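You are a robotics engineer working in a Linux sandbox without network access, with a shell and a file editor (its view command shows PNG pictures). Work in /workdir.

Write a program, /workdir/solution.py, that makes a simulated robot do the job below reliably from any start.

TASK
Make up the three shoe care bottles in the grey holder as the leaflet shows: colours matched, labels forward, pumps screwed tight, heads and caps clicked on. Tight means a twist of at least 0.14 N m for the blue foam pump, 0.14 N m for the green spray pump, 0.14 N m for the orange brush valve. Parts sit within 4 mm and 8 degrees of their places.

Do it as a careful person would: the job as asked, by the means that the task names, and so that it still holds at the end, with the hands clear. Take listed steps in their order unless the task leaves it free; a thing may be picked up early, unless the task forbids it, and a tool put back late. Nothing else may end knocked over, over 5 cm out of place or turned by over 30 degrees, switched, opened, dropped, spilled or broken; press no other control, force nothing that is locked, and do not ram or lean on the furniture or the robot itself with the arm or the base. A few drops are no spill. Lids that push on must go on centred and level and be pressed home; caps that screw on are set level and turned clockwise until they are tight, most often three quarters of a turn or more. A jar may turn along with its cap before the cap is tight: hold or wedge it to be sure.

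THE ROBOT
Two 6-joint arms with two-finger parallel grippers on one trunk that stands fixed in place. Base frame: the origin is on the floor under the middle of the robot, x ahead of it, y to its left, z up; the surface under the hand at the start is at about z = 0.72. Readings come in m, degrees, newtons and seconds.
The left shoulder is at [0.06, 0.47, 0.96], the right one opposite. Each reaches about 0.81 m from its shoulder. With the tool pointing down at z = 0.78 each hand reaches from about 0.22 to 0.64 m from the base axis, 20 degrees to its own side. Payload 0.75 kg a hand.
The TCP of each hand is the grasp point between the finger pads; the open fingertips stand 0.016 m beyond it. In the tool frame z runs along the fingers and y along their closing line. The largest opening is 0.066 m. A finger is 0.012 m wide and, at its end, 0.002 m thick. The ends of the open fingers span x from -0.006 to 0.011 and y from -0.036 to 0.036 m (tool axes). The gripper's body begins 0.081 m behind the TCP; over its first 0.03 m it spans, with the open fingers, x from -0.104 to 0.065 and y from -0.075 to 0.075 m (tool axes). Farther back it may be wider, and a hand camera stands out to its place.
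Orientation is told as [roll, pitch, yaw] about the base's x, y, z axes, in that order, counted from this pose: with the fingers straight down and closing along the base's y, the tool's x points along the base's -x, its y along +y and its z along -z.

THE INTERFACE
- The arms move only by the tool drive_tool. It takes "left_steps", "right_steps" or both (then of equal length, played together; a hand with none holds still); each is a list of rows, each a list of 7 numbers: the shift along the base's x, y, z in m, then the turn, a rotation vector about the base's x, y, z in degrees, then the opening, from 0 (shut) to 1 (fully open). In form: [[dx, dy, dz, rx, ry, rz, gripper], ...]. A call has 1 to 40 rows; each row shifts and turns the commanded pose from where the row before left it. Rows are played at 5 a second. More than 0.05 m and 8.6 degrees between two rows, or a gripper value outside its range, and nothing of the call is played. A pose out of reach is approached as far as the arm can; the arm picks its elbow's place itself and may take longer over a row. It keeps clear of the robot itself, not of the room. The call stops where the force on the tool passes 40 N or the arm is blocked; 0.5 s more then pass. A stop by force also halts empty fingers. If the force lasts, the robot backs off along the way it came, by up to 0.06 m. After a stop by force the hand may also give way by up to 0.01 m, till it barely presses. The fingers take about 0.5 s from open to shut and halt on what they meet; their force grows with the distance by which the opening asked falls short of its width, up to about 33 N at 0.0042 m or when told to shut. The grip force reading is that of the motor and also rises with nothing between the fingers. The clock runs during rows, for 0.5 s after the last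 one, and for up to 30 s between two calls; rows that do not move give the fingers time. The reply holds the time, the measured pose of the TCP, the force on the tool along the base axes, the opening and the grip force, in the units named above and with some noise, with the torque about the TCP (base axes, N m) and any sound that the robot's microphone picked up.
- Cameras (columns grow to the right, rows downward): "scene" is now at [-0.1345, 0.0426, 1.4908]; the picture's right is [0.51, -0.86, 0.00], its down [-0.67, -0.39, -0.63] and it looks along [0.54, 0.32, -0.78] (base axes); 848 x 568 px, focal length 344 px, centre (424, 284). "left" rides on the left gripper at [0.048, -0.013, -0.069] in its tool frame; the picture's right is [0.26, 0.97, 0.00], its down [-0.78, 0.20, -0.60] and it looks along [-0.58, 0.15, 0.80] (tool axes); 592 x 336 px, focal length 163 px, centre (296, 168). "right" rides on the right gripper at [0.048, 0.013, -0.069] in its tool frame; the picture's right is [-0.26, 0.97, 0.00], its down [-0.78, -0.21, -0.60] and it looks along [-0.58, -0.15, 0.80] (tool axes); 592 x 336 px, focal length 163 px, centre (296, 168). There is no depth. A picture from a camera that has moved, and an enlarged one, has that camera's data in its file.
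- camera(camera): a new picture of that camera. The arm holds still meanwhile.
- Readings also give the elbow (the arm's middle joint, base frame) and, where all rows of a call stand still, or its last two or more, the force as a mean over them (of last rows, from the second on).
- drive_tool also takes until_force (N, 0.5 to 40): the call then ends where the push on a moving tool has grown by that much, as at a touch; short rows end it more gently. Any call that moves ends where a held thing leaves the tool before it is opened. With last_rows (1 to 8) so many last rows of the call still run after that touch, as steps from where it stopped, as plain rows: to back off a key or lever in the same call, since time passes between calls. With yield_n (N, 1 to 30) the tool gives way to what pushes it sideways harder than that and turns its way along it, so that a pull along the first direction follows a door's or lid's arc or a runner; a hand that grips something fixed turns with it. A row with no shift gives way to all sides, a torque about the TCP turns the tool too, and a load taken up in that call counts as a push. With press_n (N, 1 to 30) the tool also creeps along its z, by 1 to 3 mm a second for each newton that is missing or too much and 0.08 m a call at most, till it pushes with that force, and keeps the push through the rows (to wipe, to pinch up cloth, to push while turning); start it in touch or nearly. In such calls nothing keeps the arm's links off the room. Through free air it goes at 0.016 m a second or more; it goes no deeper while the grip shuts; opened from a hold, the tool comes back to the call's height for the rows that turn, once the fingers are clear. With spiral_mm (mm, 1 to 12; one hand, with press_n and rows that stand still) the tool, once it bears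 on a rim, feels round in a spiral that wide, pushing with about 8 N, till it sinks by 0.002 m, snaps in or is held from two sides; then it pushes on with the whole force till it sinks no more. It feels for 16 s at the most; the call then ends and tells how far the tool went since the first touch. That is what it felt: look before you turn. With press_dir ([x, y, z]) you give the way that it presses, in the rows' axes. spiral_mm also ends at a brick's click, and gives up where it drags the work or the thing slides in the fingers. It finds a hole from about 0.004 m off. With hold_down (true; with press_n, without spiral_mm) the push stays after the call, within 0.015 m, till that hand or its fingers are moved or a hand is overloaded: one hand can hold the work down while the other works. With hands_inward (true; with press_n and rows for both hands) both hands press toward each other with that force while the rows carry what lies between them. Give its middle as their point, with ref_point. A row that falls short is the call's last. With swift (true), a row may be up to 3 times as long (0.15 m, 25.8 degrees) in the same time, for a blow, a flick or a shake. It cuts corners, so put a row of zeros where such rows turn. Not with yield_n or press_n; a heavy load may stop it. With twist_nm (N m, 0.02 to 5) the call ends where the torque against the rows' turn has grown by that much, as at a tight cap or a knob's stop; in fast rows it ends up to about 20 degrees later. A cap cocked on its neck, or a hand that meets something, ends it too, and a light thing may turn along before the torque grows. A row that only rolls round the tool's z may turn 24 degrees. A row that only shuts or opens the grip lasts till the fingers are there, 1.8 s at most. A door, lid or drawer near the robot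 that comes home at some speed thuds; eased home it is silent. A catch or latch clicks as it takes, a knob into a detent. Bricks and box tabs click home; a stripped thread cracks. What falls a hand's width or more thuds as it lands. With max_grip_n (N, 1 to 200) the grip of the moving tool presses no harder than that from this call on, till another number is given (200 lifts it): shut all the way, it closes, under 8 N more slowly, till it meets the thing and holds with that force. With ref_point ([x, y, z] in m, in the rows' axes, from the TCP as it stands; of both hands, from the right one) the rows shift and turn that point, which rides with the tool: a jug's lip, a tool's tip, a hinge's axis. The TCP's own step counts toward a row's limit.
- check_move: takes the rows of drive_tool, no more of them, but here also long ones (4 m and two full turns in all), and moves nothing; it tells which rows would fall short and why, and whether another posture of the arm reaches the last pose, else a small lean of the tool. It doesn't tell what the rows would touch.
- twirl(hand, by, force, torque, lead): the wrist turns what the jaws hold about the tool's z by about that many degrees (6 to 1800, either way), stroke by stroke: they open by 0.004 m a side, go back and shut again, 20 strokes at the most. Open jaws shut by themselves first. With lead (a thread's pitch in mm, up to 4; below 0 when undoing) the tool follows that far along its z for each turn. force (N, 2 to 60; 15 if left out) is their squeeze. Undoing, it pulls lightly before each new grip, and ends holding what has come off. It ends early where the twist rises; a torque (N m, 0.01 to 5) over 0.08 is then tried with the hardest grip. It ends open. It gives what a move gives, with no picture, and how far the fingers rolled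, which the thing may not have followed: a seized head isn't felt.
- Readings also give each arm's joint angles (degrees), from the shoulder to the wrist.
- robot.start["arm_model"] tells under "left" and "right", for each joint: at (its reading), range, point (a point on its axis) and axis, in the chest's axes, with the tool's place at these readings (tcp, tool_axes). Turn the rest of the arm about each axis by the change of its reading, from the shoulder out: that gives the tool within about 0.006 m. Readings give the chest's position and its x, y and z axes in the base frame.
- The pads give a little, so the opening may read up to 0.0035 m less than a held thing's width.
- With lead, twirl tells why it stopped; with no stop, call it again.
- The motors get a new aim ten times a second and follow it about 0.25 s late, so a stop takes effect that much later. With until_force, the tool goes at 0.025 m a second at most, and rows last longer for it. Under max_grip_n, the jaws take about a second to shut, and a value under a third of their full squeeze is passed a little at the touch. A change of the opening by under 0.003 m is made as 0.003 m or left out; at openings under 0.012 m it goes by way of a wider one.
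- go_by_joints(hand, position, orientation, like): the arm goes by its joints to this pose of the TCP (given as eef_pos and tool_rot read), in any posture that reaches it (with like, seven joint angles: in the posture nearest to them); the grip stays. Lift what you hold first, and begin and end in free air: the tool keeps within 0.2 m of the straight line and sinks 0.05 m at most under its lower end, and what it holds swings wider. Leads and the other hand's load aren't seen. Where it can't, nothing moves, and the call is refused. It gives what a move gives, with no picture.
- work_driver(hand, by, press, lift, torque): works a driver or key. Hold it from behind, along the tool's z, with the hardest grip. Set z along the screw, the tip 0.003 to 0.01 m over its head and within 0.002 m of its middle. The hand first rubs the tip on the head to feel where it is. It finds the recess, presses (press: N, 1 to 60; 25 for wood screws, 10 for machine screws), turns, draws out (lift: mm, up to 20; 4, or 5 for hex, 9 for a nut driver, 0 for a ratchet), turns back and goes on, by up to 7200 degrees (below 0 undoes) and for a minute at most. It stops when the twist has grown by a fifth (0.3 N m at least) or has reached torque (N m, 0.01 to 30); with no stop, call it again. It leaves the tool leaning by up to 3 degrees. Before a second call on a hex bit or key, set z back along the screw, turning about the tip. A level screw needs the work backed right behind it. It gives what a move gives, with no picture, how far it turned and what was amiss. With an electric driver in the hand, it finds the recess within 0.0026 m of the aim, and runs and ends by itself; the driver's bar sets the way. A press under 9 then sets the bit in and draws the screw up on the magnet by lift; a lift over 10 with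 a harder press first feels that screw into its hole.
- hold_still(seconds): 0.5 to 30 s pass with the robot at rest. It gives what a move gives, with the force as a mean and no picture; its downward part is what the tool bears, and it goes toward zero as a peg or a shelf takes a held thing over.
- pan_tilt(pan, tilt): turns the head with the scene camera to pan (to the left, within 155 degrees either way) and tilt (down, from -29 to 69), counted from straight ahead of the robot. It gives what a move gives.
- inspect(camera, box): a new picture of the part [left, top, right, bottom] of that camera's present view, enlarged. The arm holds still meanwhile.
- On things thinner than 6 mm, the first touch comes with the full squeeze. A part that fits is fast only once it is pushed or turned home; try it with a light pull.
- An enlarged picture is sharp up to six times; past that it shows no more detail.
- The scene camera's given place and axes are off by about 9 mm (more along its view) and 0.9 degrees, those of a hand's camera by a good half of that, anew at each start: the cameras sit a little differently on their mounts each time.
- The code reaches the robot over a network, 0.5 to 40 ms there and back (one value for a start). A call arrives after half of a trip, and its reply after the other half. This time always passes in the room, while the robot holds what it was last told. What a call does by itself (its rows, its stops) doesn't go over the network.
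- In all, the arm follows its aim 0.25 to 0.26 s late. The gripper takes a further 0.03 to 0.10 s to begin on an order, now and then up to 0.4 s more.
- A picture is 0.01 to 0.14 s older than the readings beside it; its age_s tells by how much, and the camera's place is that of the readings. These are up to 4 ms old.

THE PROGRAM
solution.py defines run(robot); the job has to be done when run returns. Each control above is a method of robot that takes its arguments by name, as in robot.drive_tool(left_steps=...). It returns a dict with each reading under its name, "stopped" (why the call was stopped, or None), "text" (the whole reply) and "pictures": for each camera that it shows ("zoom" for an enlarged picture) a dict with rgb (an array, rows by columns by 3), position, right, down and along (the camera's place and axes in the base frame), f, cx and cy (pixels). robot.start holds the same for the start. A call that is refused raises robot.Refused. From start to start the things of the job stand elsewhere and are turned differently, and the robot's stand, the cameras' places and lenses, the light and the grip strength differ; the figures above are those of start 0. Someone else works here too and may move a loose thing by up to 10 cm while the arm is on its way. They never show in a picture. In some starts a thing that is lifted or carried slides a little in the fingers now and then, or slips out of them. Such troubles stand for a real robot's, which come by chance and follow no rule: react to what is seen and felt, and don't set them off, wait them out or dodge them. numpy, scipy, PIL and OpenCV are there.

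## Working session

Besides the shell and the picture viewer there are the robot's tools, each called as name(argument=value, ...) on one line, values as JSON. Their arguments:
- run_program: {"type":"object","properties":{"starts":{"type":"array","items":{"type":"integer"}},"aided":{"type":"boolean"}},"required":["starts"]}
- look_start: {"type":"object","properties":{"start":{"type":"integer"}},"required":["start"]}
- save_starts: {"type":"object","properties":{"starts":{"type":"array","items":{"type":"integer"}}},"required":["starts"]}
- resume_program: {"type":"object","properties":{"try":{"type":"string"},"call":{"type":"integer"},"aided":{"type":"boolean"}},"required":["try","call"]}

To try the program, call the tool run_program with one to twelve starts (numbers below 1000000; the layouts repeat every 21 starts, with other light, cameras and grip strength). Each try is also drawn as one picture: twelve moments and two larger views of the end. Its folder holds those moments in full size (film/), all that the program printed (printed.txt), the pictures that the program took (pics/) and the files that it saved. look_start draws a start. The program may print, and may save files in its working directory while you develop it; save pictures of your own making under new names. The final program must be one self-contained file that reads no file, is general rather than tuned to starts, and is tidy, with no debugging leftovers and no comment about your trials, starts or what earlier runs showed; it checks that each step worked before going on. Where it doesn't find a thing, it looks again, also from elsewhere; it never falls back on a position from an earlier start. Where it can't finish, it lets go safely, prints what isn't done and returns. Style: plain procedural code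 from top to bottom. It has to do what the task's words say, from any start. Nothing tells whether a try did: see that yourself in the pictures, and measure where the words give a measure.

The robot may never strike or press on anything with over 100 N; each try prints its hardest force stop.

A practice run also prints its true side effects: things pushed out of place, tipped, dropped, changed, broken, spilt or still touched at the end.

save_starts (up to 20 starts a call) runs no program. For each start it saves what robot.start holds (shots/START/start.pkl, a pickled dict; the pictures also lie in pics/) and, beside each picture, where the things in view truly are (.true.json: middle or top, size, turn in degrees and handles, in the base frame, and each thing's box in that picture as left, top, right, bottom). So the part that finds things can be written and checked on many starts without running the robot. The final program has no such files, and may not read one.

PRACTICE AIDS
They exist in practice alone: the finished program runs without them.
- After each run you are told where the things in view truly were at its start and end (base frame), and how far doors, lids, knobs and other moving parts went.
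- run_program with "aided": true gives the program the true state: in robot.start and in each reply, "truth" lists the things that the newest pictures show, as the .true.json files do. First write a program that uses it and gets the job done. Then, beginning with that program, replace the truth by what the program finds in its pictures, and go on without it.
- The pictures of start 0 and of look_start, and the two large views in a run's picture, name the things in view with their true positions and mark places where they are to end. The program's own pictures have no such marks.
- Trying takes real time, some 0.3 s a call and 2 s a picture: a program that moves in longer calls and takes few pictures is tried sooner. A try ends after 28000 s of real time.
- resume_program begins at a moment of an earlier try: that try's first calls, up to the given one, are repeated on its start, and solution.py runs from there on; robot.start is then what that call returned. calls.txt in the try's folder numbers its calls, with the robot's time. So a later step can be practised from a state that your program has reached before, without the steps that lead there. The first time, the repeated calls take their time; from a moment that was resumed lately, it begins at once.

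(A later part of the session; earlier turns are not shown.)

```bash
cd /workdir && cat src/a_base.py src/d_arms.py
```

```text
"""Makes up the three shoe care bottles in the grey holder, in the leaflet's order."""
import itertools

import cv2
import numpy as np
from scipy.spatial import ConvexHull
from scipy.spatial.transform import Rotation

MM = 0.001
DEG = np.pi / 180
UP = np.array([0.0, 0.0, 1.0])
TABLE_Z = 0.72
COLOURS = ("blue", "green", "orange")
KINDS = ("bottle", "pump", "head", "cap")


class Record:
    """A plain set of named fields."""

    def __init__(self, **fields):
        vars(self).update(fields)


class Trouble(Exception):
    """A step did not work."""


# ---------------------------------------------------------------- poses

def unit(v):
    return v / np.maximum(np.linalg.norm(v, axis=-1, keepdims=True), 1e-12)


def turn(vector):
    """Rotation matrix of a rotation vector."""
    return cv2.Rodrigues(np.asarray(vector, float))[0]


def turn_vector(matrix):
    return Rotation.from_matrix(matrix).as_rotvec()


def about(axis, angles):
    """Rotation matrices about the x (0), y (1) or z (2) axis."""
    angles = np.asarray(angles, float)
    i, j = (axis + 1) % 3, (axis + 2) % 3
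    matrix = np.zeros(angles.shape + (3, 3))
    matrix[..., axis, axis] = 1
    matrix[..., i, i] = matrix[..., j, j] = np.cos(angles)
    matrix[..., j, i] = np.sin(angles)
    matrix[..., i, j] = -np.sin(angles)
    return matrix


def frame(position=(0, 0, 0), axes=np.eye(3)):
    """A pose, or a stack of poses, as 4 x 4 matrices."""
    position, axes = np.asarray(position, float), np.asarray(axes, float)
    pose = np.zeros(np.broadcast_shapes(position.shape[:-1], axes.shape[:-2]) + (4, 4))
    pose[..., :3, :3], pose[..., :3, 3], pose[..., 3, 3] = axes, position, 1
    return pose


def inverse(pose):
    axes = np.swapaxes(pose[..., :3, :3], -1, -2)
    return frame(-(axes @ pose[..., :3, 3:])[..., 0], axes)


def carry(pose, points):
    """Points given in a pose's own axes, in the axes in which the pose is given."""
    points = np.asarray(points, float)
    if points.ndim == 1:
        return pose[..., :3, :3] @ points + pose[..., :3, 3]
    return points @ np.swapaxes(pose[..., :3, :3], -1, -2) + pose[..., None, :3, 3]


def motion(twist, pivot):
    """The motion that turns about the pivot by twist[3:] and shifts it by twist[:3]."""
    axes = turn(twist[3:])
    return frame(pivot + twist[:3] - axes @ pivot, axes)


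def twist_between(start, end):
    return np.r_[end[:3, 3] - start[:3, 3], turn_vector(end[:3, :3] @ start[:3, :3].T)]


def shifted(pose, shift):
    return frame(pose[..., :3, 3] + shift, pose[..., :3, :3])


def angle_between(a, b):
    return np.arccos(np.clip(np.sum(unit(a) * unit(b), axis=-1), -1, 1))


def swing(a, b):
    """The least rotation that takes direction a to direction b."""
    return turn(unit(np.cross(a, b) + [1e-9, 0, 0]) * angle_between(a, b))


def heading(direction):
    return np.arctan2(direction[..., 1], direction[..., 0])


def wrap(angle):
    return (angle + np.pi) % (2 * np.pi) - np.pi



# ---------------------------------------------------------------- the arms
# Joint angles are waist, shoulder, elbow, forearm roll, wrist pitch and wrist roll. "Read" poses
# are those that the motors report; "true" ones have the calibration applied.

UPPER_ARM, FOREARM, HAND_LENGTH, ELBOW_BEND = np.hypot(0.3, 0.06), 0.3, 0.2, np.arctan2(0.06, 0.3)
WRIST_TO_TOOL = np.array([[0, 0, 1.0], [0, 1, 0], [-1, 0, 0]])
JOINT_LOW = np.array([-110, -90, 36, -160, 14, -165]) * DEG
JOINT_HIGH = np.array([110, 66, 165, 160, 120, 165]) * DEG
STIFFNESS = np.array([43, 265, 227, 10, 37, 10.0])
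SAG = np.array([0, 0.15, 0.2, 0.3, 0, 0]) * DEG
FRICTION = np.array([0.2, 0.15, 0.2, 0.13, 0.08, 0.25]) * DEG
LOAD_FRICTION = np.array([0, 0.09, 0.085, 0, 0, 0]) * DEG
JERK = np.array([0.05, 0.08, 0.09, 0.13, 0.24, 0.12]) * DEG
FULL_OPENING = 0.066
FELL_SHORT = "the arm fell short"

# The calibration: joint zeros, joint flex per N m, the arm's base, the camera's mount, a local rest.
ZEROS, FLEX, BASE, MOUNT, LOCAL = (slice(k, k + 6) for k in range(0, 30, 6))
CALIBRATION_SIGMA = np.r_[np.full(6, 2.0 * DEG), np.array([0, 0.15, 0.6, 0.6, 0.8, 0]) * DEG,
                          np.array([14, 14, 3]) * MM, np.array([0.15, 0.15, 1.2]) * DEG,
                          np.full(3, 6 * MM), np.full(3, 0.45 * DEG), np.full(3, 1.0 * MM), np.full(3, 0.25 * DEG)]


def read_tool(reply, name):
    roll, pitch, yaw = np.array(reply[name + "_tool_rot"]) * DEG
    return frame(reply[name + "_eef_pos"], about(2, yaw) @ about(1, pitch) @ about(0, roll) @ np.diag([-1.0, 1, -1]))


def make_arm(start, name, side):
    lens = lens_of(start["pictures"][name])
    arm = Record(name=name, side=side, shoulder=np.array([0.06, 0.47 * side, 0.96]), lens=lens,
                 mount=inverse(read_tool(start, name)) @ lens.pose, looked_from=np.zeros(6),
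                 state=np.zeros(30), spread=np.diag(CALIBRATION_SIGMA ** 2 + 1e-14),
                 friction=np.ones(6), servo_spread=np.tile(np.diag([(0.4 * DEG) ** 2, 0.3 ** 2]), (6, 1, 1)),
                 opening=FULL_OPENING, load=None, in_hand=None, grip_width=0.0)
    arm.aim = dead_band(arm, joints_for(arm, read_tool(start, name)))[0]
    return arm


def other_arm(cell, arm):
    return cell.arms[arm is cell.arms[0]]


def links(arm, q):
    """The tool's read pose, with each joint's place and axis, at joint angles q."""
    waist = about(2, q[..., 0])
    elbow = arm.shoulder + (waist @ about(1, q[..., 1] + ELBOW_BEND))[..., 2] * UPPER_ARM
    forearm = waist @ about(1, q[..., 1] + q[..., 2] - np.pi / 2)
    wrist = elbow + forearm[..., 0] * FOREARM
    rolled = forearm @ about(0, q[..., 3])
    hand = rolled @ about(1, q[..., 4])
    shoulder = arm.shoulder + 0 * elbow
    return Record(tool=frame(wrist + hand[..., 0] * HAND_LENGTH, hand @ about(0, q[..., 5]) @ WRIST_TO_TOOL),
                  places=np.stack([shoulder, shoulder, elbow, wrist, wrist, wrist], -2),
                  axes=np.stack([waist[..., 2], waist[..., 1], waist[..., 1], forearm[..., 0], rolled[..., 1], hand[..., 0]], -2))


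def joints_for(arm, tool):
    """The joint angles that give a read pose; the elbow is straight where that is out of reach."""
    wrist = tool[..., :3, 3] - tool[..., :3, 2] * HAND_LENGTH - arm.shoulder
    cosine = (np.sum(wrist ** 2, -1) - UPPER_ARM ** 2 - FOREARM ** 2) / (2 * UPPER_ARM * FOREARM)
    bend = np.arccos(np.clip(cosine, -1, 1))
    lean = (np.arctan2(np.hypot(wrist[..., 0], wrist[..., 1]), wrist[..., 2])
            - np.arctan2(FOREARM * np.sin(bend), UPPER_ARM + FOREARM * np.cos(bend)))
    forearm = about(2, heading(wrist)) @ about(1, lean + bend - np.pi / 2)
    rest = np.swapaxes(forearm, -1, -2) @ tool[..., :3, :3] @ WRIST_TO_TOOL.T
    return np.stack([heading(wrist), lean - ELBOW_BEND, bend + ELBOW_BEND,
                     np.arctan2(rest[..., 1, 0], -rest[..., 2, 0]), np.arccos(np.clip(rest[..., 0, 0], -1, 1)),
                     np.arctan2(rest[..., 0, 1], rest[..., 0, 2])], -1)


def joint_room(q):
    return np.minimum(q - JOINT_LOW, JOINT_HIGH - q).min(-1)


def joint_loads(chain, point, force):
    """The torques on the joints from a force at a point of the hand."""
    return np.sum(np.cross(point[..., None, :] - chain.places, np.asarray(force)[..., None, :]) * chain.axes, -1)


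def weight_loads(arm, q):
    chain = links(arm, q)
    shoulder, elbow, wrist = (chain.places[..., k, :] for k in (0, 2, 3))
    loads = joint_loads(chain, carry(chain.tool, (-0.012, 0, -0.115)), -7.4 * UP)
    loads += joint_loads(chain, (elbow + wrist) / 2, -7.4 * UP) * (np.arange(6) < 3)
    loads += joint_loads(chain, (shoulder + elbow) / 2, -7.8 * UP) * (np.arange(6) < 2)
    if arm.load is not None and arm.load.kind == "bottle":
        loads += joint_loads(chain, chain.tool[..., :3, 3], -1.2 * UP)
    return loads


def true_tool(arm, q, state=None):
    state = arm.state if state is None else state
    tool = links(arm, q + state[ZEROS] + state[FLEX] * weight_loads(arm, q)).tool
    tool = motion(state[BASE], np.array([0.45, 0, TABLE_Z])) @ tool
    return frame(tool[..., :3, 3] + state[LOCAL][:3], turn(state[LOCAL][3:]) @ tool[..., :3, :3])


def true_mount(arm, state=None):
    return motion((arm.state if state is None else state)[MOUNT], arm.mount[:3, 3]) @ arm.mount


def joints_to_reach(arm, tool):
    """The joint readings at which the tool truly has these poses."""
    tool = frame(tool[..., :3, 3] - arm.state[LOCAL][:3], turn(-arm.state[LOCAL][3:]) @ tool[..., :3, :3])
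    q = joints_for(arm, inverse(motion(arm.state[BASE], np.array([0.45, 0, TABLE_Z]))) @ tool) - arm.state[ZEROS]
    return q - arm.state[FLEX] * weight_loads(arm, q - arm.state[FLEX] * weight_loads(arm, q))


def tool_pose(position, towards=0.0, lean=0.0, roll=0.0):
    """The tool pointing down, leant out towards a heading and rolled about its own axis."""
    return frame(position, about(2, towards) @ about(1, -np.asarray(lean)) @ np.diag([-1.0, 1, -1]) @ about(2, roll))


def take_readings(cell, reply):
    for arm in cell.arms:
        arm.q = joints_for(arm, read_tool(reply, arm.name))
        arm.width = reply[arm.name + "_width"]
        arm.force, arm.torque = np.array(reply[arm.name + "_ft_force"]), np.array(reply[arm.name + "_wrist_torque"])
        place_hand(arm)
    cell.reply = reply
    cell.snapped |= "snap" in str(reply.get("heard"))


def place_hand(arm):
    arm.tool = true_tool(arm, arm.q)
    if arm.load is not None:
        arm.load.pose = arm.tool @ arm.in_hand


def dead_band(arm, q):
    """The aim that would hold the joints at q without friction, and how far friction lets it stray."""
    loads = weight_loads(arm, q)
    return q - SAG * loads, arm.friction * (FRICTION + LOAD_FRICTION * np.abs(loads))


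def play(cell, arm, aims, openings=None, **options):
    """Sends joint aims to the arm as rows. Returns why it was stopped, if it was."""
    poses = links(arm, np.vstack([arm.aim, aims])).tool
    openings = np.broadcast_to(arm.opening if openings is None else openings, len(aims))
    rows, reached = [], []
    for start, end, aim, opening in zip(poses, poses[1:], aims, openings):
        twist = twist_between(start, end)
        count = int(max(np.linalg.norm(twist[:3]) / 0.048, np.linalg.norm(twist[3:]) / (8.4 * DEG))) + 1
        rows += [[*map(float, np.r_[twist[:3], twist[3:] / DEG] / count), float(np.clip(opening / FULL_OPENING, 0, 1))]] * count
        reached += [aim] * count
    arm.aim, arm.opening = aims[-1], openings[-1]
    for first in range(0, len(rows), 40):
        take_readings(cell, cell.robot.drive_tool(**{arm.name + "_steps": rows[first:first + 40]}, **options))
        trace(cell, arm, "play", len(rows), options)  #DBG
        astray = np.abs(arm.q - reached[first:first + 40][-1])[:3].max() > 9 * DEG
        stopped = cell.reply["stopped"] or (FELL_SHORT if astray else None)
        if stopped:
            lose_aim(arm)
        check_loads(cell)
        if stopped:
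            return stopped
    return None


def check_loads(cell):
    for arm in cell.arms:
        if arm.load is not None and arm.width < 0.3 * arm.grip_width:
            part, arm.load = arm.load, None
            part.pose, part.upset = None, True
            raise Trouble(f"the {part.name} slipped out of the fingers")


def lose_aim(arm):
    """After a stop the aim is only known to be near the arm."""
    arm.aim = dead_band(arm, arm.q)[0]
    arm.servo_spread[:, 0, 0] += (1.0 * DEG) ** 2


def led_aims(arm, path):
    """Aims that take the joints along a path, leading each by its friction; and the last lead."""
    behind, ways = arm.q, []
    for q in path:
        behind = np.clip(behind, q - 0.03 * DEG, q + 0.03 * DEG)
        ways.append((q - behind) / (0.03 * DEG))
    middle, band = dead_band(arm, path)
    return middle + band * ways, (band * ways)[-1]


def follow(cell, arm, path, free=True, **options):
    """Takes the joints along a path, and in free air learns their friction from where they stop.

    The aim then goes to the middle of the friction's band, where the joints do not creep.
    """
    start, path = arm.q, np.atleast_2d(path)
    aims, lead = led_aims(arm, path)
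    stopped = play(cell, arm, np.vstack([aims, aims[-1], aims[-1], aims[-1] - lead]), **options)
    log('      err', ((arm.q - path[-1]) / DEG).round(2), 'way', np.sign(lead), tw(twist_between(links(arm, path[-1]).tool, links(arm, arm.q).tool))[:3], arm.friction)  #DBG
    if free and not stopped:
        driven, moved = np.abs(lead) > 0.99 * dead_band(arm, path[-1])[1], np.abs(arm.q - start)
        overshoot = np.where(driven | (moved > 0.1 * DEG), arm.q - path[-1], 0)
        overshoot -= 2 * JERK * np.sign(lead) * driven * (moved < 0.25 * np.abs(path[-1] - start))
        arm.servo_spread[:, 0, 0] += (0.6 * JERK + 0.003 * moved.max()) ** 2
        arm.servo_spread[:, 1, 1] += (0.005 + 0.05 * moved.max()) ** 2
        rates = np.c_[np.ones(6), lead / arm.friction]
        shared = np.einsum("jab,jb->ja", arm.servo_spread, rates)
        gain = shared / (np.sum(shared * rates, 1) + JERK ** 2)[:, None] * (overshoot != 0)[:, None]
        arm.aim = arm.aim + gain[:, 0] * overshoot
        arm.friction = np.clip(arm.friction - gain[:, 1] * overshoot, 0.5, 1.8)
        arm.servo_spread -= gain[:, :, None] * shared[:, None]
    return stopped


def eased(count):
    """Fractions of a way that start and end slowly."""
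    rate = np.minimum(np.minimum(np.arange(1, count + 1), 0.8 * np.arange(count, 0, -1) - 0.4), 3)
    return np.cumsum(rate) / rate.sum()


def line(start, end, step=0.01):
    """Poses along the straight way between two poses, about a step apart."""
    twist = twist_between(start, end)
    count = int(max(np.linalg.norm(twist[:3]) / step, np.linalg.norm(twist[3:]) / (5 * DEG))) + 2
    return np.array([motion(twist * part, start[:3, 3]) @ start for part in eased(count)])


def settle(cell, arm, goal, point, within, tries=8, free=True):
    """Corrects the tool till a point that rides with it is where the goal puts it, sideways above all.

    Each joint moves in small jerks, so a correction uses only those that it needs.
    """
    weights = np.array([1, 1, 0.35, 0.02, 0.02, 0.02])
    for _ in range(tries):
        chain, place = links(arm, arm.q), carry(arm.tool, point)
        miss = np.r_[carry(goal, point) - place, twist_between(arm.tool, goal)[3:]] * weights
        if np.linalg.norm(miss) < within:
            return True
        rates = (np.c_[np.cross(chain.axes, carry(chain.tool, point) - chain.places), chain.axes] * weights).T
        options = []
        for used in list(itertools.product((0, 1), repeat=6))[1:]:
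            step = np.linalg.solve((rates * used).T @ (rates * used) + 1e-4 * np.eye(6), (rates * used).T @ miss)
            options.append((np.sum((miss - rates @ step) ** 2) + 0.5 * np.sum((rates * JERK * used) ** 2) + 2e-3 * step @ step, step))
        follow(cell, arm, arm.q + min(options, key=lambda option: option[0])[1], free)
    return False


def move_straight(cell, arm, goal, step=0.01, **options):
    return follow(cell, arm, joints_to_reach(arm, line(arm.tool, goal, step)), **options)


def set_opening(cell, arm, opening, **options):
    play(cell, arm, np.tile(arm.aim, (4, 1)), opening, **options)
```

```bash
cd /workdir && cat src/b_shapes.py src/c_vision.py
```

```text
# ---------------------------------------------------------------- shapes
# A shape is a few convex solids and flat marks. Its tone tells how each shows in a picture.
# Sizes are in mm; z runs up a part's axis, and labels face -x.

def ring(z, radius, count=40):
    angles = np.arange(count) * 2 * np.pi / count
    return np.c_[radius * np.cos(angles), radius * np.sin(angles), np.full(count, z)]


def solid(points, tone=None, coarse=None):
    points = np.asarray(points, float) * MM
    hull = ConvexHull(points if coarse is None else np.asarray(coarse, float) * MM)
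    middle = (points.max(0) + points.min(0)) / 2
    return Record(points=points, tone=tone, planes=np.unique(hull.equations.round(6), axis=0),
                  middle=middle, radius=np.linalg.norm(points - middle, axis=1).max())


def drum(z0, z1, radius, tone=None, bevel=0.4, radius0=None):
    """A cylinder or cone round the z axis, with its upper rim bevelled."""
    radius0 = radius0 or radius
    rings = [ring(z0, radius0), ring(z1 - bevel, radius), ring(z1, radius - bevel)]
    return solid(np.vstack(rings), tone, np.vstack([ring(z0, radius0, 16), ring(z1, radius, 16)]))


def block(low, high, tone=None):
    corners = np.array(list(itertools.product(*zip(low, high))), float)
    edges = [corners + (corners[::-1] - corners) * (np.arange(3) == axis) * part
             for axis in range(3) for part in (0, 0.2, 0.4)]
    return solid(np.vstack(edges), tone, corners)


def rounded_square(z, half, rounding, count=24):
    points = ring(z, rounding, count) @ about(2, np.pi / count)
    return points + np.sign(points) * (half - rounding, half - rounding, 0)


def mark(points, normal, tone):
    return Record(points=np.asarray(points, float) * MM, normal=np.array(normal, float), tone=tone)


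def panel(x, y0, y1, z0, z1, tone):
    return mark([(x, y0, z0), (x, y1, z0), (x, y1, z1), (x, y0, z1)], (-1, 0, 0), tone)


def square_mark(x, y, half_x, half_y, z, tone):
    return mark([(x + a * half_x, y + b * half_y, z) for a, b in ((1, 1), (1, -1), (-1, -1), (-1, 1))], UP, tone)


def shape_of(kind, colour=None):
    """The solids and marks of a thing. A pump's origin is in the mouth of its collar, the others' at their foot."""
    if kind == "bottle":
        rings = [rounded_square(z, half, 4.7) for z, half in ((0, 19.4), (1.5, 20.9), (85.6, 20.9), (87, 19.5))]
        coarse = [rounded_square(z, 21, 4, 8) for z in (0, 87)]
        return ([solid(np.vstack(rings), colour, np.vstack(coarse)), drum(87, 101.7, 11.7, colour, 1.0)],
                [mark(ring(101.7, 9.5), UP, "dark")])
    if kind == "pump":
        valve = np.vstack([ring(2, 6.4), ring(-14.3, 6.4), ring(-20.2, 3.0)])
        return [drum(0, 18.1, 17.6, colour, 0.8), drum(16, 26, 14, colour, 0.8), drum(24, 39.8, 3, "white"),
                solid(valve, "white", valve[::4]), drum(-64, -18, 2.2, "white")], []
    if kind == "head":
        bristles = [drum(12.5, 22, 9)] if colour == "orange" else []
        return [drum(0, 12.5 if bristles else 17.9, 10.3, colour, 1.5)] + bristles, [mark(ring(0, 3.4), -UP, "dark")]
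    if kind == "cap":
        return [drum(0, 40, 17.2, colour, 1.5)], [mark(ring(0, 14.8), -UP, "dark")]
    if kind == "holder":
        labels = [panel(-35.8, y - 31.3, y + 31.3, 10, 30.8, name) for name, y in zip(COLOURS, (75, 0, -75))]
        pockets = [square_mark(0, y, 21.65, 21.65, 37.5, "dark") for y in (75, 0, -75)]
        return [block((-35.8, -114.8, 0), (36, 114.8, 39), "dark"), block((-12, -135, 0), (12, 135, 7))], labels + pockets
    holes = [mark(ring(74, 7.3) + (x, 0, 0), UP, "dark") for x in (-68, 0, 68)]
    return ([block((-100, -22, 0), (100, 22, 74.8)), block((-100, -30, 0), (100, 30, 3))],
            holes + [square_mark(0, 0, 100, 22, 74.8, "light")])


def thing(kind, colour=None, pose=None, solids=None):
    solids, marks = shape_of(kind, colour) if solids is None else (solids, [])
    return Record(kind=kind, colour=colour, name=f"{colour} {kind}" if colour else kind,
                  solids=solids, marks=marks, pose=pose, fitted=False)


def corners(centre, half):
    return centre + np.array(list(itertools.product((-1, 1), repeat=3))) * half


def swollen(points, margin, tone=None):
    points = np.vstack([corners(point, margin) for point in np.asarray(points, float)])
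    return solid(points[ConvexHull(points).vertices], tone)


def finger_shape(width, margin=0.0):
    """Both fingers in the tool's axes: the tapered ends, which can be fitted, and the rest."""
    sections = [(16.5, -1.75, 8.2, 1.5), (-19.5, -14.7, 15, 18.1), (-33, -20.5, 21, 24.5), (-45, -26, 28, 27), (-70, -20, 20, 27)]
    solids = []
    for side in (-1, 1):
        points = [(x, side * (width / MM / 2 + y), z) for z, low, high, outer in sections
                  for x in (low, high) for y in (0.1 * (16 - z), outer)]
        solids += [swollen(points[:8], margin, None if margin else "dark"), swollen(points[4:], margin)]
    return solids


def hand_shape(side, width, margin=0.0):
    """The fingers, their rail, the motor, the two cameras and the wrist, in the tool's axes."""
    rail = np.vstack([corners((0, 0, -83), (20, 76, 13)), corners((0, 0, -93), (30, 35, 4))])
    motor = np.vstack([corners((-13, 0, -113), (26, 23, 18)), corners((-32, 0, -90), (7, 15, 8))])
    far_camera = [(x, y, z) for x, z in ((-103, -94), (-111, -117), (-74, -134), (-39, -130), (-39, -112)) for y in (-22, 22)]
    near_camera = np.vstack([corners((53.5, -14.5 * side, -79.5), half) for half in ((11, 9, 4), (5, 10, 11))]
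                            + [corners((22, -10 * side, -83), (2, 5, 4))])
    wrist = np.vstack([ring(z, radius, 8) for z, radius in ((-131, 25), (-180, 39), (-235, 39))])
    return finger_shape(width, margin) + [swollen(points, margin) for points in (rail, motor, far_camera, near_camera, wrist)]

# ---------------------------------------------------------------- pictures and fitting

TONES = COLOURS + ("dark", "light", "white")
LEAST_STEP = np.array([0.07, 0.07, 0.07, 0.10, 0.08, 0.08])


def tone_maps(rgb):
    """For each tone, how strongly each pixel shows it, with the colour cast taken out."""
    image = cv2.GaussianBlur(rgb.astype(np.float32) / 255, (0, 0), 0.7)
    sample = image[::4, ::4].reshape(-1, 3)
    top, low = sample.max(1), sample.min(1)
    greys = sample[(top > 0.25) & (top < 0.97) & (top - low < 0.25 * top)]
    if len(greys) > 200:
        cast = np.median(greys / greys.mean(1, keepdims=True), axis=0) / (1.025, 1.01, 0.965)
        image = image / cast.astype(np.float32)
    red, green, blue = cv2.split(image)
    top = cv2.GaussianBlur(np.maximum(np.maximum(red, green), blue), (0, 0), 5) + 0.06
    least = np.minimum(np.minimum(red, green), blue)
    light = (red + green + blue) / 3 / top
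    maps = [np.minimum(blue - green, 0.67 * (blue - red)) / top,
            np.minimum(green - red, green - blue) / top,
            np.minimum(red - green, 2 * (green - blue) + 0.3 * (red - green)) / top]
    return [np.maximum(m, 0) for m in maps] + [-light, light, least / top]


def lens_of(picture):
    """A picture's camera, with its pose as read: x to the right, y down, z along the view."""
    u, _, vt = np.linalg.svd(np.c_[picture["right"], picture["down"], picture["along"]])
    return Record(pose=frame(picture["position"], u @ vt), f=picture["f"], screens=[],
                  centre=np.array([picture["cx"], picture["cy"]]) - 0.5, size=np.array(np.shape(picture["rgb"])[1::-1]))


def make_view(picture):
    view = lens_of(picture)
    view.maps = tone_maps(np.asarray(picture["rgb"]))
    view.rgb = np.asarray(picture["rgb"])  #DBG
    return view


def project(view, points):
    local = carry(inverse(view.pose), points)
    depth = local[..., 2]
    return view.centre + view.f * local[..., :2] / np.maximum(depth, 1e-3)[..., None], depth


def rays(view, pixels):
    """Directions through the pixels, one unit long along the view."""
    flat = (np.asarray(pixels, float) - view.centre) / view.f
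    return np.concatenate([flat, np.ones(flat.shape[:-1] + (1,))], -1) @ view.pose[:3, :3].T


def on_level(view, pixels, z):
    ray = rays(view, pixels)
    return view.pose[:3, 3] + ray * ((z - view.pose[2, 3]) / np.minimum(ray[..., 2], -1e-6))[..., None]


def in_picture(view, pixels, border=2):
    return np.all((pixels >= border) & (pixels < view.size - border), axis=-1)


def read_map(image, pixels):
    flat = pixels.reshape(-1, 2).astype(np.float32)
    padded = np.zeros((-(-len(flat) // 1024) * 1024 or 1024, 2), np.float32)
    padded[:len(flat)] = flat
    values = cv2.remap(image, padded.reshape(-1, 1024, 2), None, cv2.INTER_LINEAR, borderMode=cv2.BORDER_REPLICATE)
    return values.ravel()[:len(flat)].reshape(pixels.shape[:-1])


def ray_depths(origin, directions, body, piece):
    """Where each ray enters a solid; infinity if it misses."""
    into = inverse(body.pose)
    start, local = carry(into, origin), directions @ into[:3, :3].T
    depths = np.full(len(local), np.inf)
    offset = piece.middle - start
    near = np.flatnonzero(np.sum(np.cross(unit(local), offset) ** 2, axis=1) < piece.radius ** 2)
    if len(near):
        rate = local[near] @ piece.planes[:, :3].T
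        cross = -(piece.planes[:, :3] @ start + piece.planes[:, 3]) / np.where(rate == 0, 1e-12, rate)
        enter = np.where(rate < 0, cross, -np.inf).max(1)
        leave = np.where(rate >= 0, cross, np.inf).min(1)
        hit = (enter < leave) & (leave > 0)
        depths[near[hit]] = enter[hit]
    return depths


def outline(view, points, count):
    """Samples round the outline of a convex set of points: places, pixels, outward normals."""
    pixels, depth = project(view, points)
    keep = depth > 0.012
    points, pixels, depth = points[keep], pixels[keep], depth[keep]
    if len(points) < 3 or np.any(pixels.max(0) < 0) or np.any(pixels.min(0) > view.size):
        return None
    a = cv2.convexHull(pixels.astype(np.float32), returnPoints=False).ravel()
    b = np.roll(a, -1)
    sides = pixels[b] - pixels[a]
    lengths = np.linalg.norm(sides, axis=1) + 1e-9
    ends = np.cumsum(lengths)
    step = np.clip(ends[-1] / count, 2.0, 12.0)
    along = np.arange(step / 2, ends[-1], step)
    k = np.searchsorted(ends, along)
    part = 1 - (ends[k] - along) / lengths[k]
    a, b = a[k], b[k]
    share = part * depth[a] / (part * depth[a] + (1 - part) * depth[b])
    places = points[a] + share[:, None] * (points[b] - points[a])
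    normals = sides[k][:, ::-1] * (1, -1) / lengths[k, None]
    spots = pixels[a] + part[:, None] * sides[k]
    keep = in_picture(view, spots, 4)
    return (places[keep], spots[keep], normals[keep]) if keep.any() else None


def visible_edges(view, bodies, others):
    """The bodies' edges that should show in the view, given everything that can hide them."""
    eye = view.pose[:3, 3]
    found, pieces = [], []
    for index, body in enumerate(bodies):
        facing = [m for m in body.marks
                  if unit(carry(inverse(body.pose), eye) - m.points.mean(0)) @ m.normal > 0.2]
        for piece in [s for s in body.solids if s.tone] + facing:
            samples = outline(view, carry(body.pose, piece.points), 70)
            if samples is not None:
                tags = (index, TONES.index(piece.tone), len(pieces), hasattr(piece, "normal"))
                found.append(np.c_[samples[0], samples[1], samples[2], np.tile(tags, (len(samples[0]), 1))])
                pieces.append(piece)
    table = np.vstack(found) if found else np.zeros((0, 11))
    owner, tone, source, flat = table[:, 7:].T.astype(int)
    pixels, normals = table[:, 3:5], table[:, 5:7]
    depth = np.tile(project(view, table[:, :3])[1], 2)
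    probes = rays(view, np.vstack([pixels + 2.5 * normals, pixels - 1.5 * normals]))
    hidden = np.zeros(len(probes), bool)
    behind, behind_tone = np.full(len(probes), np.inf), np.full(len(probes), -1)
    numbers = {piece: k for k, piece in enumerate(pieces)}
    for body in bodies + [b for b in others + view.screens if b not in bodies]:
        own_mark = np.tile((flat == 1) & np.array([b is body for b in bodies])[owner], 2)
        for piece in body.solids:
            hits = ray_depths(eye, probes, body, piece)
            hits[(np.tile(source, 2) == numbers.get(piece, -1)) | own_mark] = np.inf
            hidden |= hits < depth - 0.3 * MM
            nearer = hits < behind
            behind[nearer], behind_tone[nearer] = hits[nearer], TONES.index(piece.tone) if piece.tone else -1
    count = len(table)
    keep = ~hidden[:count] & ~hidden[count:] & (behind_tone[:count] != tone)
    visible_edges.pieces = [pieces[k] for k in source[keep]]  #DBG
    return Record(places=table[keep, :3], normals=normals[keep], owner=owner[keep], tone=tone[keep])


def edge_steps(view, tone, inner, outer):
    """How well the pairs of pixels look like the two sides of an edge of each tone, from 0 up."""
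    steps = np.zeros(inner.shape[:-1], np.float32)
    for k in np.unique(tone):
        inside, outside = read_map(view.maps[k], inner[tone == k]), read_map(view.maps[k], outer[tone == k])
        step = (inside - outside) / LEAST_STEP[k]
        steps[tone == k] = step * (outside < 0.8 * inside) if k < len(COLOURS) else step
    return np.maximum(steps, 0)


def match_edges(view, pixels, normals, tone, reach):
    """For each expected edge, how far along its normal the picture shows it (nan: not at all)."""
    reach = np.maximum(reach, 2.5)[:, None]
    offsets = np.linspace(-1, 1, 33) * reach
    gap = np.maximum(1.25, reach / 10)
    line = pixels[:, None] + offsets[..., None] * normals[:, None]
    across, along = (gap * normals)[:, None], (normals[:, ::-1] * (1, -1))[:, None]
    steps = sum(edge_steps(view, tone, line - across + s * along, line + across + s * along) for s in (-0.7, 0.7)) / 2
    before, here, after = steps[:, :-2], steps[:, 1:-1], steps[:, 2:]
    peaks = (here >= before) & (here > after) & (here > 0.5) & in_picture(view, line[:, 1:-1])
    merit = peaks * np.minimum(here, 3) ** 0.7 * np.exp(-(offsets[:, 1:-1] / reach) ** 2)
    rows, best = np.arange(len(pixels)), merit.argmax(1)
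    a, b, c = before[rows, best], here[rows, best], after[rows, best]
    found = offsets[rows, best + 1] + (a - c) / np.minimum(a - 2 * b + c, -1e-6) * reach[:, 0] / 32
    return np.where(merit[rows, best] > 0, found, np.nan)


def likely(shift_mm, turn_deg, axes=np.eye(3)):
    """The covariance of a motion, from how far along and about each axis it is likely to go."""
    both = np.kron(np.eye(2), axes)
    sigma = np.r_[np.broadcast_to(shift_mm, 3) * MM, np.broadcast_to(turn_deg, 3) * DEG] + 1e-6
    return both * sigma ** 2 @ both.T


def mover(members, pivot, spread):
    """Views or bodies that may move as one."""
    return Record(members=members, pivot=np.array(pivot, float), twist=np.zeros(6), spread=spread)


def edge_residuals(view, bodies, others, reach_mm):
    edges = visible_edges(view, bodies, others)
    edges.pixels, edges.depth = project(view, edges.places)
    edges.scale = view.f * MM / np.maximum(edges.depth, 0.05)
    edges.miss = match_edges(view, edges.pixels, edges.normals, edges.tone, reach_mm * edges.scale)
    return edges


def fit(views, bodies, others, movers, reaches):
    """Moves the movers till the bodies' edges lie on those in the views.

    Each mover is left with its twist and the covariance that remains. Returns, per body, how many
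    edge samples should show and how many do.
    """
    starts = {member: member.pose for mv in movers for member in mv.members}
    prior = np.zeros((6 * len(movers),) * 2)
    for k, mv in enumerate(movers):
        prior[6 * k:6 * k + 6, 6 * k:6 * k + 6] = np.linalg.inv(mv.spread)
    twist, normal = np.ravel([mv.twist for mv in movers]), prior

    def apply_twists():
        for member, pose in starts.items():
            member.pose = pose
        for k, mv in enumerate(movers):
            mv.twist = twist[6 * k:6 * k + 6]
            for member in mv.members:
                member.pose = motion(mv.twist, mv.pivot) @ member.pose

    apply_twists()
    for reach in reaches:
        rows, misses, noise, gate = [], [], [], []
        for view in views:
            edges = edge_residuals(view, bodies, others, reach)
            seen = ~np.isnan(edges.miss)
            flat = np.sum(edges.normals * (edges.pixels - view.centre), axis=1) / view.f
            pull = np.c_[edges.normals, -flat] @ view.pose[:3, :3].T * (view.f / edges.depth)[:, None]
            jacobian = np.zeros((len(pull), len(prior)))
            for k, mv in enumerate(movers):
                moves = np.array([body in mv.members for body in bodies], float)[edges.owner]
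                moves -= view in mv.members
                lever = edges.places - mv.pivot - mv.twist[:3]
                jacobian[:, 6 * k:6 * k + 6] = np.c_[pull, np.cross(lever, pull)] * moves[:, None]
            rows.append(jacobian[seen])
            misses.append(edges.miss[seen])
            noise.append((np.hypot(1.0, 0.5 * edges.scale) * np.where(edges.tone < 3, 1, 1.6))[seen])
            gate.append(np.maximum(0.7, 0.3 * reach * edges.scale)[seen])
        rows, misses, noise, gate = map(np.concatenate, (rows, misses, noise, gate))
        step = np.zeros(len(prior))
        for widen in (3, 2, 1.4, 1, 1):
            weight = 1 / (1 + ((misses - rows @ step) / (gate * widen)) ** 2) ** 2 / np.maximum(noise, gate) ** 2
            normal = prior + rows.T * weight @ rows
            step = np.linalg.solve(normal, rows.T * weight @ misses - prior @ twist)
        twist += step
        apply_twists()
    expected, agreed = np.zeros(len(bodies)), np.zeros(len(bodies))
    for view in views:
        edges = edge_residuals(view, bodies, others, 1.5)
        good = np.abs(np.nan_to_num(edges.miss, nan=99)) < np.maximum(1.25, 0.8 * edges.scale)
        expected += np.bincount(edges.owner, minlength=len(bodies))
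        agreed += np.bincount(edges.owner[good], minlength=len(bodies))
    for k, mv in enumerate(movers):
        mv.remains = np.linalg.inv(normal)[6 * k:6 * k + 6, 6 * k:6 * k + 6]
    return Record(expected=expected, agreed=agreed, share=agreed / np.maximum(expected, 1))


def motion_scores(view, edges, motions, blur):
    """Scores each of the motions by how well the moved edges lie on the picture's, within a blur in pixels."""
    if not len(edges.places):
        return np.zeros(len(motions))
    pick = slice(None, None, len(edges.places) // 250 + 1)
    pixels = project(view, carry(motions, edges.places[pick]))[0].swapaxes(0, 1)
    across = blur * edges.normals[pick, None]
    steps = edge_steps(view, edges.tone[pick], pixels - across, pixels + across)
    return np.mean(np.minimum(steps, np.where(edges.tone[pick] < 3, 3, 2)[:, None]) * in_picture(view, pixels), axis=0)


def search(views, bodies, others, spread, pivot, reach_mm):
    """The motion, within a spread, that best lays the bodies on the pictures."""
    draws, twist = np.random.default_rng(0).normal(size=(2000, 6)) @ np.linalg.cholesky(spread).T, np.zeros(6)
    sights = [(view, visible_edges(view, bodies, others)) for view in views]
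    for scale, share in ((1.3, 1), (0.45, 0.7), (0.15, 0.4)):
        twists, scores = twist + scale * draws, np.zeros(len(draws))
        axes = Rotation.from_rotvec(twists[:, 3:]).as_matrix()
        motions = frame(pivot + twists[:, :3] - axes @ pivot, axes)
        for view, edges in sights:
            if len(edges.places):
                blur = share * reach_mm * MM * view.f / np.median(project(view, edges.places)[1])
                scores += len(edges.places) * motion_scores(view, edges, motions, max(blur, 1.5))
        twist = twists[scores.argmax()] if scores.any() else twist
    return twist


def clear_sight(view, points, bodies):
    """Which of the points the camera sees, with none of the bodies in the way."""
    pixels, depth = project(view, points)
    seen = in_picture(view, pixels, 4) & (depth > 0.03)
    eye = view.pose[:3, 3]
    for body in bodies + view.screens:
        for piece in body.solids:
            seen[seen] = ray_depths(eye, points[seen] - eye, body, piece) > 0.995
    return seen
```

```bash
cd /workdir && cat src/e_look.py
```

```text
# ---------------------------------------------------------------- looking

def hand_body(arm, margin=1.5):
    return thing("hand", pose=arm.tool, solids=hand_shape(arm.side, arm.width, margin))


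def finger_body(tool, width):
    return thing("fingers", pose=tool, solids=finger_shape(width, 1.5))


def limb_bodies(arm):
    """The upper arm and the forearm, as things that may hide others."""
    chain = links(arm, arm.q + arm.state[ZEROS])
    return [thing("limb", pose=frame(chain.places[k], swing(UP, chain.places[k + 1] - chain.places[k])),
                  solids=[block((-55, -55, -50), (55, 55, 320))]) for k in (1, 2)]


def placed(cell):
    """Everything whose place is known."""
    return [body for body in [cell.holder, cell.rack, *cell.parts] if body.pose is not None]


def lens_now(cell, arm):
    """A hand's camera, or the scene camera, as it stands, with what of the robot may be in its way."""
    screens = [finger_body(each.tool, each.width) if each is arm else hand_body(each) for each in cell.arms]
    screens += [limb for each in cell.arms if each is not arm for limb in limb_bodies(each)]
    pose = arm.tool @ true_mount(arm) if arm else cell.lens.pose
    return Record(**{**vars(arm.lens if arm else cell.lens), "pose": pose, "screens": screens})


def take_view(cell, arm=None, points=None):
    """A picture from a hand's camera or the scene camera, enlarged round the points if any are given."""
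    name = arm.name if arm else "scene"
    if points is None:
        picture = cell.robot.camera(camera=name)["pictures"][name]
    else:
        lens = lens_now(cell, arm)
        pixels = np.clip(project(lens, points)[0], 0, lens.size)
        half = np.clip((np.ptp(pixels, axis=0) / lens.size).max(), 1 / 6, 0.98) * lens.size / 2
        centre = np.clip((pixels.max(0) + pixels.min(0)) / 2, half, lens.size - half)
        picture = cell.robot.inspect(camera=name, box=[int(v) for v in np.r_[centre - half, centre + half]])["pictures"]["zoom"]
    return view_from(cell, arm, picture)


def view_from(cell, arm, picture):
    view = make_view(picture)
    if arm:
        arm.q = joints_for(arm, view.pose @ inverse(arm.mount))
        place_hand(arm)
    lens = lens_now(cell, arm)
    view.arm, view.pose, view.screens = arm, lens.pose, lens.screens
    return view


def camera_rates(arm):
    """How the hand's camera moves with each figure of the calibration."""
    poses = [true_tool(arm, arm.q, state) @ true_mount(arm, state) for state in arm.state + 1e-5 * np.eye(31, 30)]
    return np.array([twist_between(poses[-1], pose) for pose in poses[:-1]]).T / 1e-5


def forget_local(arm):
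    """The calibration's local rest holds only near the posture in which it was measured."""
    keep = np.ones(30)
    keep[LOCAL] = np.exp(-np.abs(arm.q - arm.looked_from).max() / (25 * DEG) - 0.03)
    arm.spread = arm.spread * np.outer(keep, keep) + np.diag((1 - keep ** 2) * CALIBRATION_SIGMA ** 2)
    arm.looked_from = arm.q


def learn(arm, rates, camera):
    """Takes a fitted camera pose into the arm's calibration."""
    gain = arm.spread @ rates.T @ np.linalg.inv(camera.spread)
    arm.state = arm.state + gain @ camera.twist
    arm.spread = arm.spread - gain @ (camera.spread - camera.remains) @ gain.T


def hull_points(body):
    return np.vstack([piece.points for piece in body.solids])


def core(body):
    """The middle of a part's coloured body."""
    return carry(body.pose, body.solids[0].middle)


def standing(body):
    return abs(body.pose[2, 2]) > 0.99


def flat_on_table(body):
    """Whether a thing stands or lies square on the table."""
    square = standing(body) or abs(body.pose[2, 2]) < 0.02
    return square and abs(carry(body.pose, hull_points(body))[:, 2].min() - TABLE_Z) < 0.8 * MM


def slack(cell, body, scale=1.0):
    """How far a thing may be from where it is thought to be. A round one is taken not to spin."""
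    holders = [arm for arm in cell.arms if body is arm.load]
    if holders:
        tight = min(scale, 2.5)
        spread = likely((0.7 * scale, 0.4 * tight, 0.7 * scale), (0.5 * tight, scale, 0.5 * tight), holders[0].tool[:3, :3])
    elif body is cell.holder:
        spread = likely(0, 0)
    elif body is cell.rack:
        spread = likely((0.3, 0.3, 0), (0, 0, 0.15))
    elif body.fitted:
        spread = likely((0.4, 0.4, 0.15), (0.15, 0.15, 0.6))
    elif flat_on_table(body):
        spread = likely((scale, scale, 0.03), (0.02, 0.02, 2 * scale))
    else:
        spread = likely(0.5 * scale, (0.5 if standing(body) else 1.2) * scale)
    spin = np.r_[0, 0, 0, body.pose[:3, 2]] * (body.kind in KINDS[1:])
    keep = np.eye(6) - np.outer(spin, spin)
    return keep @ spread @ keep + likely(0, 0)


def merit_of(result):
    return 2 * result.agreed[0] - result.expected[0]


def refit(cell, body, views):
    """Tries poses ever farther round a thing's present one, and keeps the one that fits the views best."""
    start, others, tries = body.pose, placed(cell), []
    for scale in (0, 3, 8, 20) if any(body is arm.load for arm in cell.arms) else (0, 3, 8):
        if tries and max(share for _, share, _ in tries) > 0.75:
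            break
        body.pose = start
        moved = mover([body], core(body), slack(cell, body, max(scale, 1)))
        if scale:
            moved.twist = search(views, [body], others, moved.spread, moved.pivot, 0.4 * scale)
            body.pose, moved.twist = motion(moved.twist, moved.pivot) @ start, np.zeros(6)
        result = fit(views, [body], others, [moved], (3, 2, 1.2, 1.0) if scale else ())
        tries.append((merit_of(result) - 2 * scale, result.share[0], body.pose))
    log("  refit", body.name, *[f"{m:.0f} {s:.2f} {tw(twist_between(start, p))}" for m, s, p in tries])  #DBG
    _, share, pose = max(tries, key=lambda each: each[0])
    body.pose = pose if share > 0.5 else start
    return share if share > 0.5 else tries[0][1]


def refine(cell, views, focus=(), scale=2.0):
    """Fits the cameras and the known things to views of one moment. Things in focus may be further off.

    Each thing is left with the number of edge samples that should show, and the share of them that do.
    Returns whether the views as a whole fit.
    """
    for body in placed(cell):
        body.expected, body.share = 0, 0
    bodies = [b for b in placed(cell) if any(in_picture(v, project(v, carry(b.pose, hull_points(b)))[0]).any() for v in views)]
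    loads = [arm.load for arm in cell.arms]
    before = {member: member.pose for member in views + placed(cell) + [s for v in views for s in v.screens]}
    head = mover([v for v in views if not v.arm], cell.lens.pose[:3, 3], cell.lens_spread + likely(0.15, 0.008))
    hands, reach = {}, 2.5 * scale if focus else 2.5
    for number, arm in enumerate(cell.arms):
        own = [v for v in views if v.arm is arm]
        if own or arm.load in bodies:
            forget_local(arm)
            rates = camera_rates(arm)
            riders = [v.screens[number] for v in views] + [b for b in bodies if b is arm.load]
            hand = hands[arm] = mover(own + riders, (arm.tool @ true_mount(arm))[:3, 3], rates @ arm.spread @ rates.T + likely(0.05, 0.02))
            hand.rates = rates
            if own and np.sqrt(np.trace(hand.spread[:3, :3]) + 0.06 * np.trace(hand.spread[3:, 3:])) > 5 * MM:
                hand.twist = -search(own[:1], [b for b in bodies if b not in loads], [], hand.spread, hand.pivot, 6.0)
                reach = max(reach, 9)
    stacks = [[part for part in cell.parts if part.fitted and part.colour == colour] for colour in COLOURS]
    groups = [[b] for b in bodies if not b.fitted] + [stack for stack in stacks if stack]
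    movers = [mover(group, core(group[0]), slack(cell, group[0], scale if group[0] in focus else 1.0)) for group in groups]
    reaches = [r for r in (9, 6, 4) if r < 1.3 * reach] + [2.5, 1.5, 1.0]
    result = fit(views, bodies, [], movers + [head, *hands.values()], reaches)
    note_fit(cell, views, bodies, result, hands, head, movers)  #DBG
    good = result.share > 0.5
    if result.agreed[good].sum() < max(40, 0.35 * result.expected.sum()):
        for member, pose in before.items():
            member.pose = pose
        return False
    cell.lens.pose, cell.lens_spread = motion(head.twist, head.pivot) @ cell.lens.pose, head.remains
    for body, expected, share in zip(bodies, result.expected, result.share):
        body.expected, body.share = expected, share
        if share < 0.5 and body not in loads and not body.fitted:
            body.pose = before[body]
        free = body.colour and not body.fitted and (len(views) > 1 or body not in loads)
        if free and expected > 30 and share < (0.7 if body in focus else 0.45):
            body.share = refit(cell, body, views)
    for arm, hand in hands.items():
        learn(arm, hand.rates, hand)
        if arm.load is not None:
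            arm.in_hand = inverse(true_tool(arm, arm.q)) @ arm.load.pose
        place_hand(arm)
    return True


def calibrate_mount(arm, view):
    """Finds from the fingertips in a view where the camera sits on its hand."""
    fingers = thing("fingers", pose=frame(), solids=finger_shape(arm.width))
    lens = Record(**{**vars(view), "pose": arm.mount, "screens": []})
    camera = mover([lens], arm.mount[:3, 3], np.diag(CALIBRATION_SIGMA[MOUNT] ** 2))
    camera.twist = -search([lens], [fingers], [], camera.spread, camera.pivot, 4.0)
    if fit([lens], [fingers], [], [camera], (4, 3, 2, 1.5, 1.0, 0.7)).share[0] < 0.65:
        return False
    camera.remains = camera.remains + likely(0.3, 0)
    learn(arm, np.eye(30)[MOUNT], camera)
    return True


# ---------------------------------------------------------------- finding things

def unexplained(view, colour, pale, bodies):
    """Pixels, a few millimetres apart, in patches of the colour that no known thing accounts for."""
    strength = view.maps[TONES.index(colour)]
    mask = ((strength > 0.11) & (strength < 0.36) if pale else strength > 0.27).astype(np.uint8)
    scale = view.f * MM / np.linalg.norm(on_level(view, view.centre, TABLE_Z) - view.pose[:3, 3])
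    known = np.zeros_like(mask)
    for body in bodies:
        for piece in body.solids + body.marks:
            pixels, depth = project(view, carry(body.pose, piece.points))
            if piece.tone == colour and depth.min() > 0.01:
                cv2.fillConvexPoly(known, cv2.convexHull(np.clip(pixels, -5000, 5000).round().astype(np.int32)), 1)
    disc = cv2.getStructuringElement(cv2.MORPH_ELLIPSE, (int(np.clip(5 * scale, 3, 25)) | 1,) * 2)
    mask = cv2.morphologyEx(mask & ~cv2.dilate(known, disc), cv2.MORPH_OPEN, disc)
    step = int(np.clip(2.2 * scale, 1, 12))
    rows, columns = np.nonzero(cv2.dilate(mask, disc)[::step, ::step])
    return np.c_[columns, rows] * float(step), max(1.3, 1.8 * scale)


def resting_axes(kind, fallen):
    """The ways in which a thing of this kind may stand or lie."""
    def lying(headings, tilts):
        return [about(2, h * DEG) @ about(1, t * DEG) for h in headings for t in tilts]
    if kind == "holder":
        return list(about(2, np.array([-3, 0, 3]) * DEG))
    if kind == "pump":
        return lying(range(0, 360, 12), (90, 60, 115)) + [np.eye(3)]
    upright = list(about(2, np.arange(0, 90, 9) * DEG)) if kind == "bottle" else [np.eye(3)]
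    return upright + (lying(range(0, 360, 15), (90,)) + lying([0], (180,) * (kind != "bottle")) if fallen else [])


def guesses(view, body, pixels, blur, fallen=False):
    """The best few poses that put the body's middle on one of the pixels, resting on the table."""
    centre, found = body.solids[0].middle, []
    for axes in resting_axes(body.kind, fallen):
        height = ((centre - hull_points(body)) @ axes[2]).max()
        spots = on_level(view, pixels, TABLE_Z + height)
        spots = spots[(spots[:, 0] > 0.15) & (spots[:, 0] < 0.78) & (np.abs(spots[:, 1]) < 0.75)]
        patches = np.unique(np.floor(spots[:, :2] / 0.09), axis=0, return_inverse=True)[1].ravel()
        for patch in np.unique(patches):
            near = spots[patches == patch]
            body.pose = frame(near.mean(0) - axes @ centre, axes)
            scores = motion_scores(view, visible_edges(view, [body], []), frame(near - near.mean(0)), blur)
            found.append((scores.max(), near[scores.argmax()], axes))
    best = []
    for _, spot, axes in sorted(found, key=lambda guess: -guess[0]):
        alike = [a for s, a in best if np.linalg.norm(s - spot) < 0.015]
        if len(best) < 5 and len(alike) < 3 and all(a[:, 2] @ axes[:, 2] < 0.9 for a in alike):
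            best.append((spot, axes))
    body.pose = None
    return [frame(spot - axes @ centre, axes) for spot, axes in best]


def find(cell, part, views, fallen=False):
    """Looks for a part in the views, and gives it the pose that fits them all best."""
    part.pose = None
    others, best, best_merit = placed(cell), None, 15
    for view in views:
        for guess in guesses(view, part, *unexplained(view, part.colour, part.kind == "cap", others), fallen):
            part.pose = guess
            for on_table in [True] * bool(flat_on_table(part)) + [False] * (part.kind == "pump" or fallen):
                part.pose = guess
                free = likely((4, 4, 15), 12, swing(UP, unit(core(part) - view.pose[:3, 3])))
                own = fit([view], [part], others, [mover([part], core(part), slack(cell, part, 5) if on_table else free)], (6, 4, 3, 2, 1.2))
                if own.share[0] > 0.5:
                    result = fit(views, [part], others, [mover([part], core(part), slack(cell, part, 4))], (9, 6, 4, 2.5, 1.5, 1.0))
                    merit = merit_of(result) * (1 if on_table else 0.85)
                    note_guess(cell, part, own, result, views.index(view))  #DBG
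                    if merit > best_merit:
                        best, best_merit, share = part.pose, merit, result.share[0]
        if best is not None and share > 0.7 and best_merit > 75:
            break
    part.pose = best
    return best is not None


def find_holder(cell, view):
    """Finds the holder, and the rack beside it."""
    holder, rack, scores = cell.holder, cell.rack, []
    for holder.pose in guesses(view, holder, np.mgrid[:view.size[0]:2.5, :view.size[1]:2.5].reshape(2, -1).T, 2.0):
        result = fit([view], [holder], [], [mover([holder], core(holder), likely(6, (1, 1, 3)))], (8, 6, 4, 3))
        scores.append((result.share[0], holder.pose))
    share, pose = max(scores, key=lambda score: score[0], default=(0, None))
    holder.pose = None
    if share > 0.4:
        holder.pose = frame(on_level(view, project(view, pose[:3, 3])[0], TABLE_Z), about(2, heading(pose[:3, 0])))
        rack.pose = holder.pose @ frame((-0.073, -0.225, 0))
        rack.pose = motion(search([view], [rack], [], likely((12, 12, 0), (0, 0, 2)), core(rack), 7.0), core(rack)) @ rack.pose
    return holder.pose is not None


def calibrate_scene(cell, views):
    """Fits the scene camera to the holder and the rack, which stand flat on the table."""
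    head = mover(views, cell.lens.pose[:3, 3], likely(12, 1.0))
    flat = [mover([body], core(body), likely((8, 8, 0), (0, 0, 2))) for body in (cell.holder, cell.rack)]
    result = fit(views, [cell.holder, cell.rack], [], flat + [head], (8, 6, 4, 3, 2, 1.5, 1.0))
    cell.lens.pose, cell.lens_spread = views[0].pose, likely(2.0, 0.2)
    return result.share[0] > 0.5


def label_evidence(bottle, view, bodies):
    """For each face of a bottle, how many points of a label's white bands are in sight, and how many are white."""
    grid = np.array([(-21.3, y, z) for y in np.linspace(-12, 12, 5) for z in (14, 20, 26, 32, 67, 71, 74)]) * MM
    counts = np.zeros((4, 2))
    for face in range(4):
        pose = bottle.pose @ frame(axes=about(2, face * np.pi / 2))
        points = carry(pose, grid)
        sights = view.pose[:3, 3] - points
        slant = unit(sights) @ -pose[:3, 0]
        width = slant * 42 * MM * view.f / np.linalg.norm(sights, axis=1)
        seen = clear_sight(view, points, bodies) & (slant > 0.2) & (width > 10)
        strength = read_map(view.maps[TONES.index(bottle.colour)], project(view, points[seen])[0])
        white = read_map(view.maps[TONES.index("white")], project(view, points[seen])[0])
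        counts[face] = seen.sum(), np.sum((strength < 0.16) & (white > 0.55))
    return counts
```

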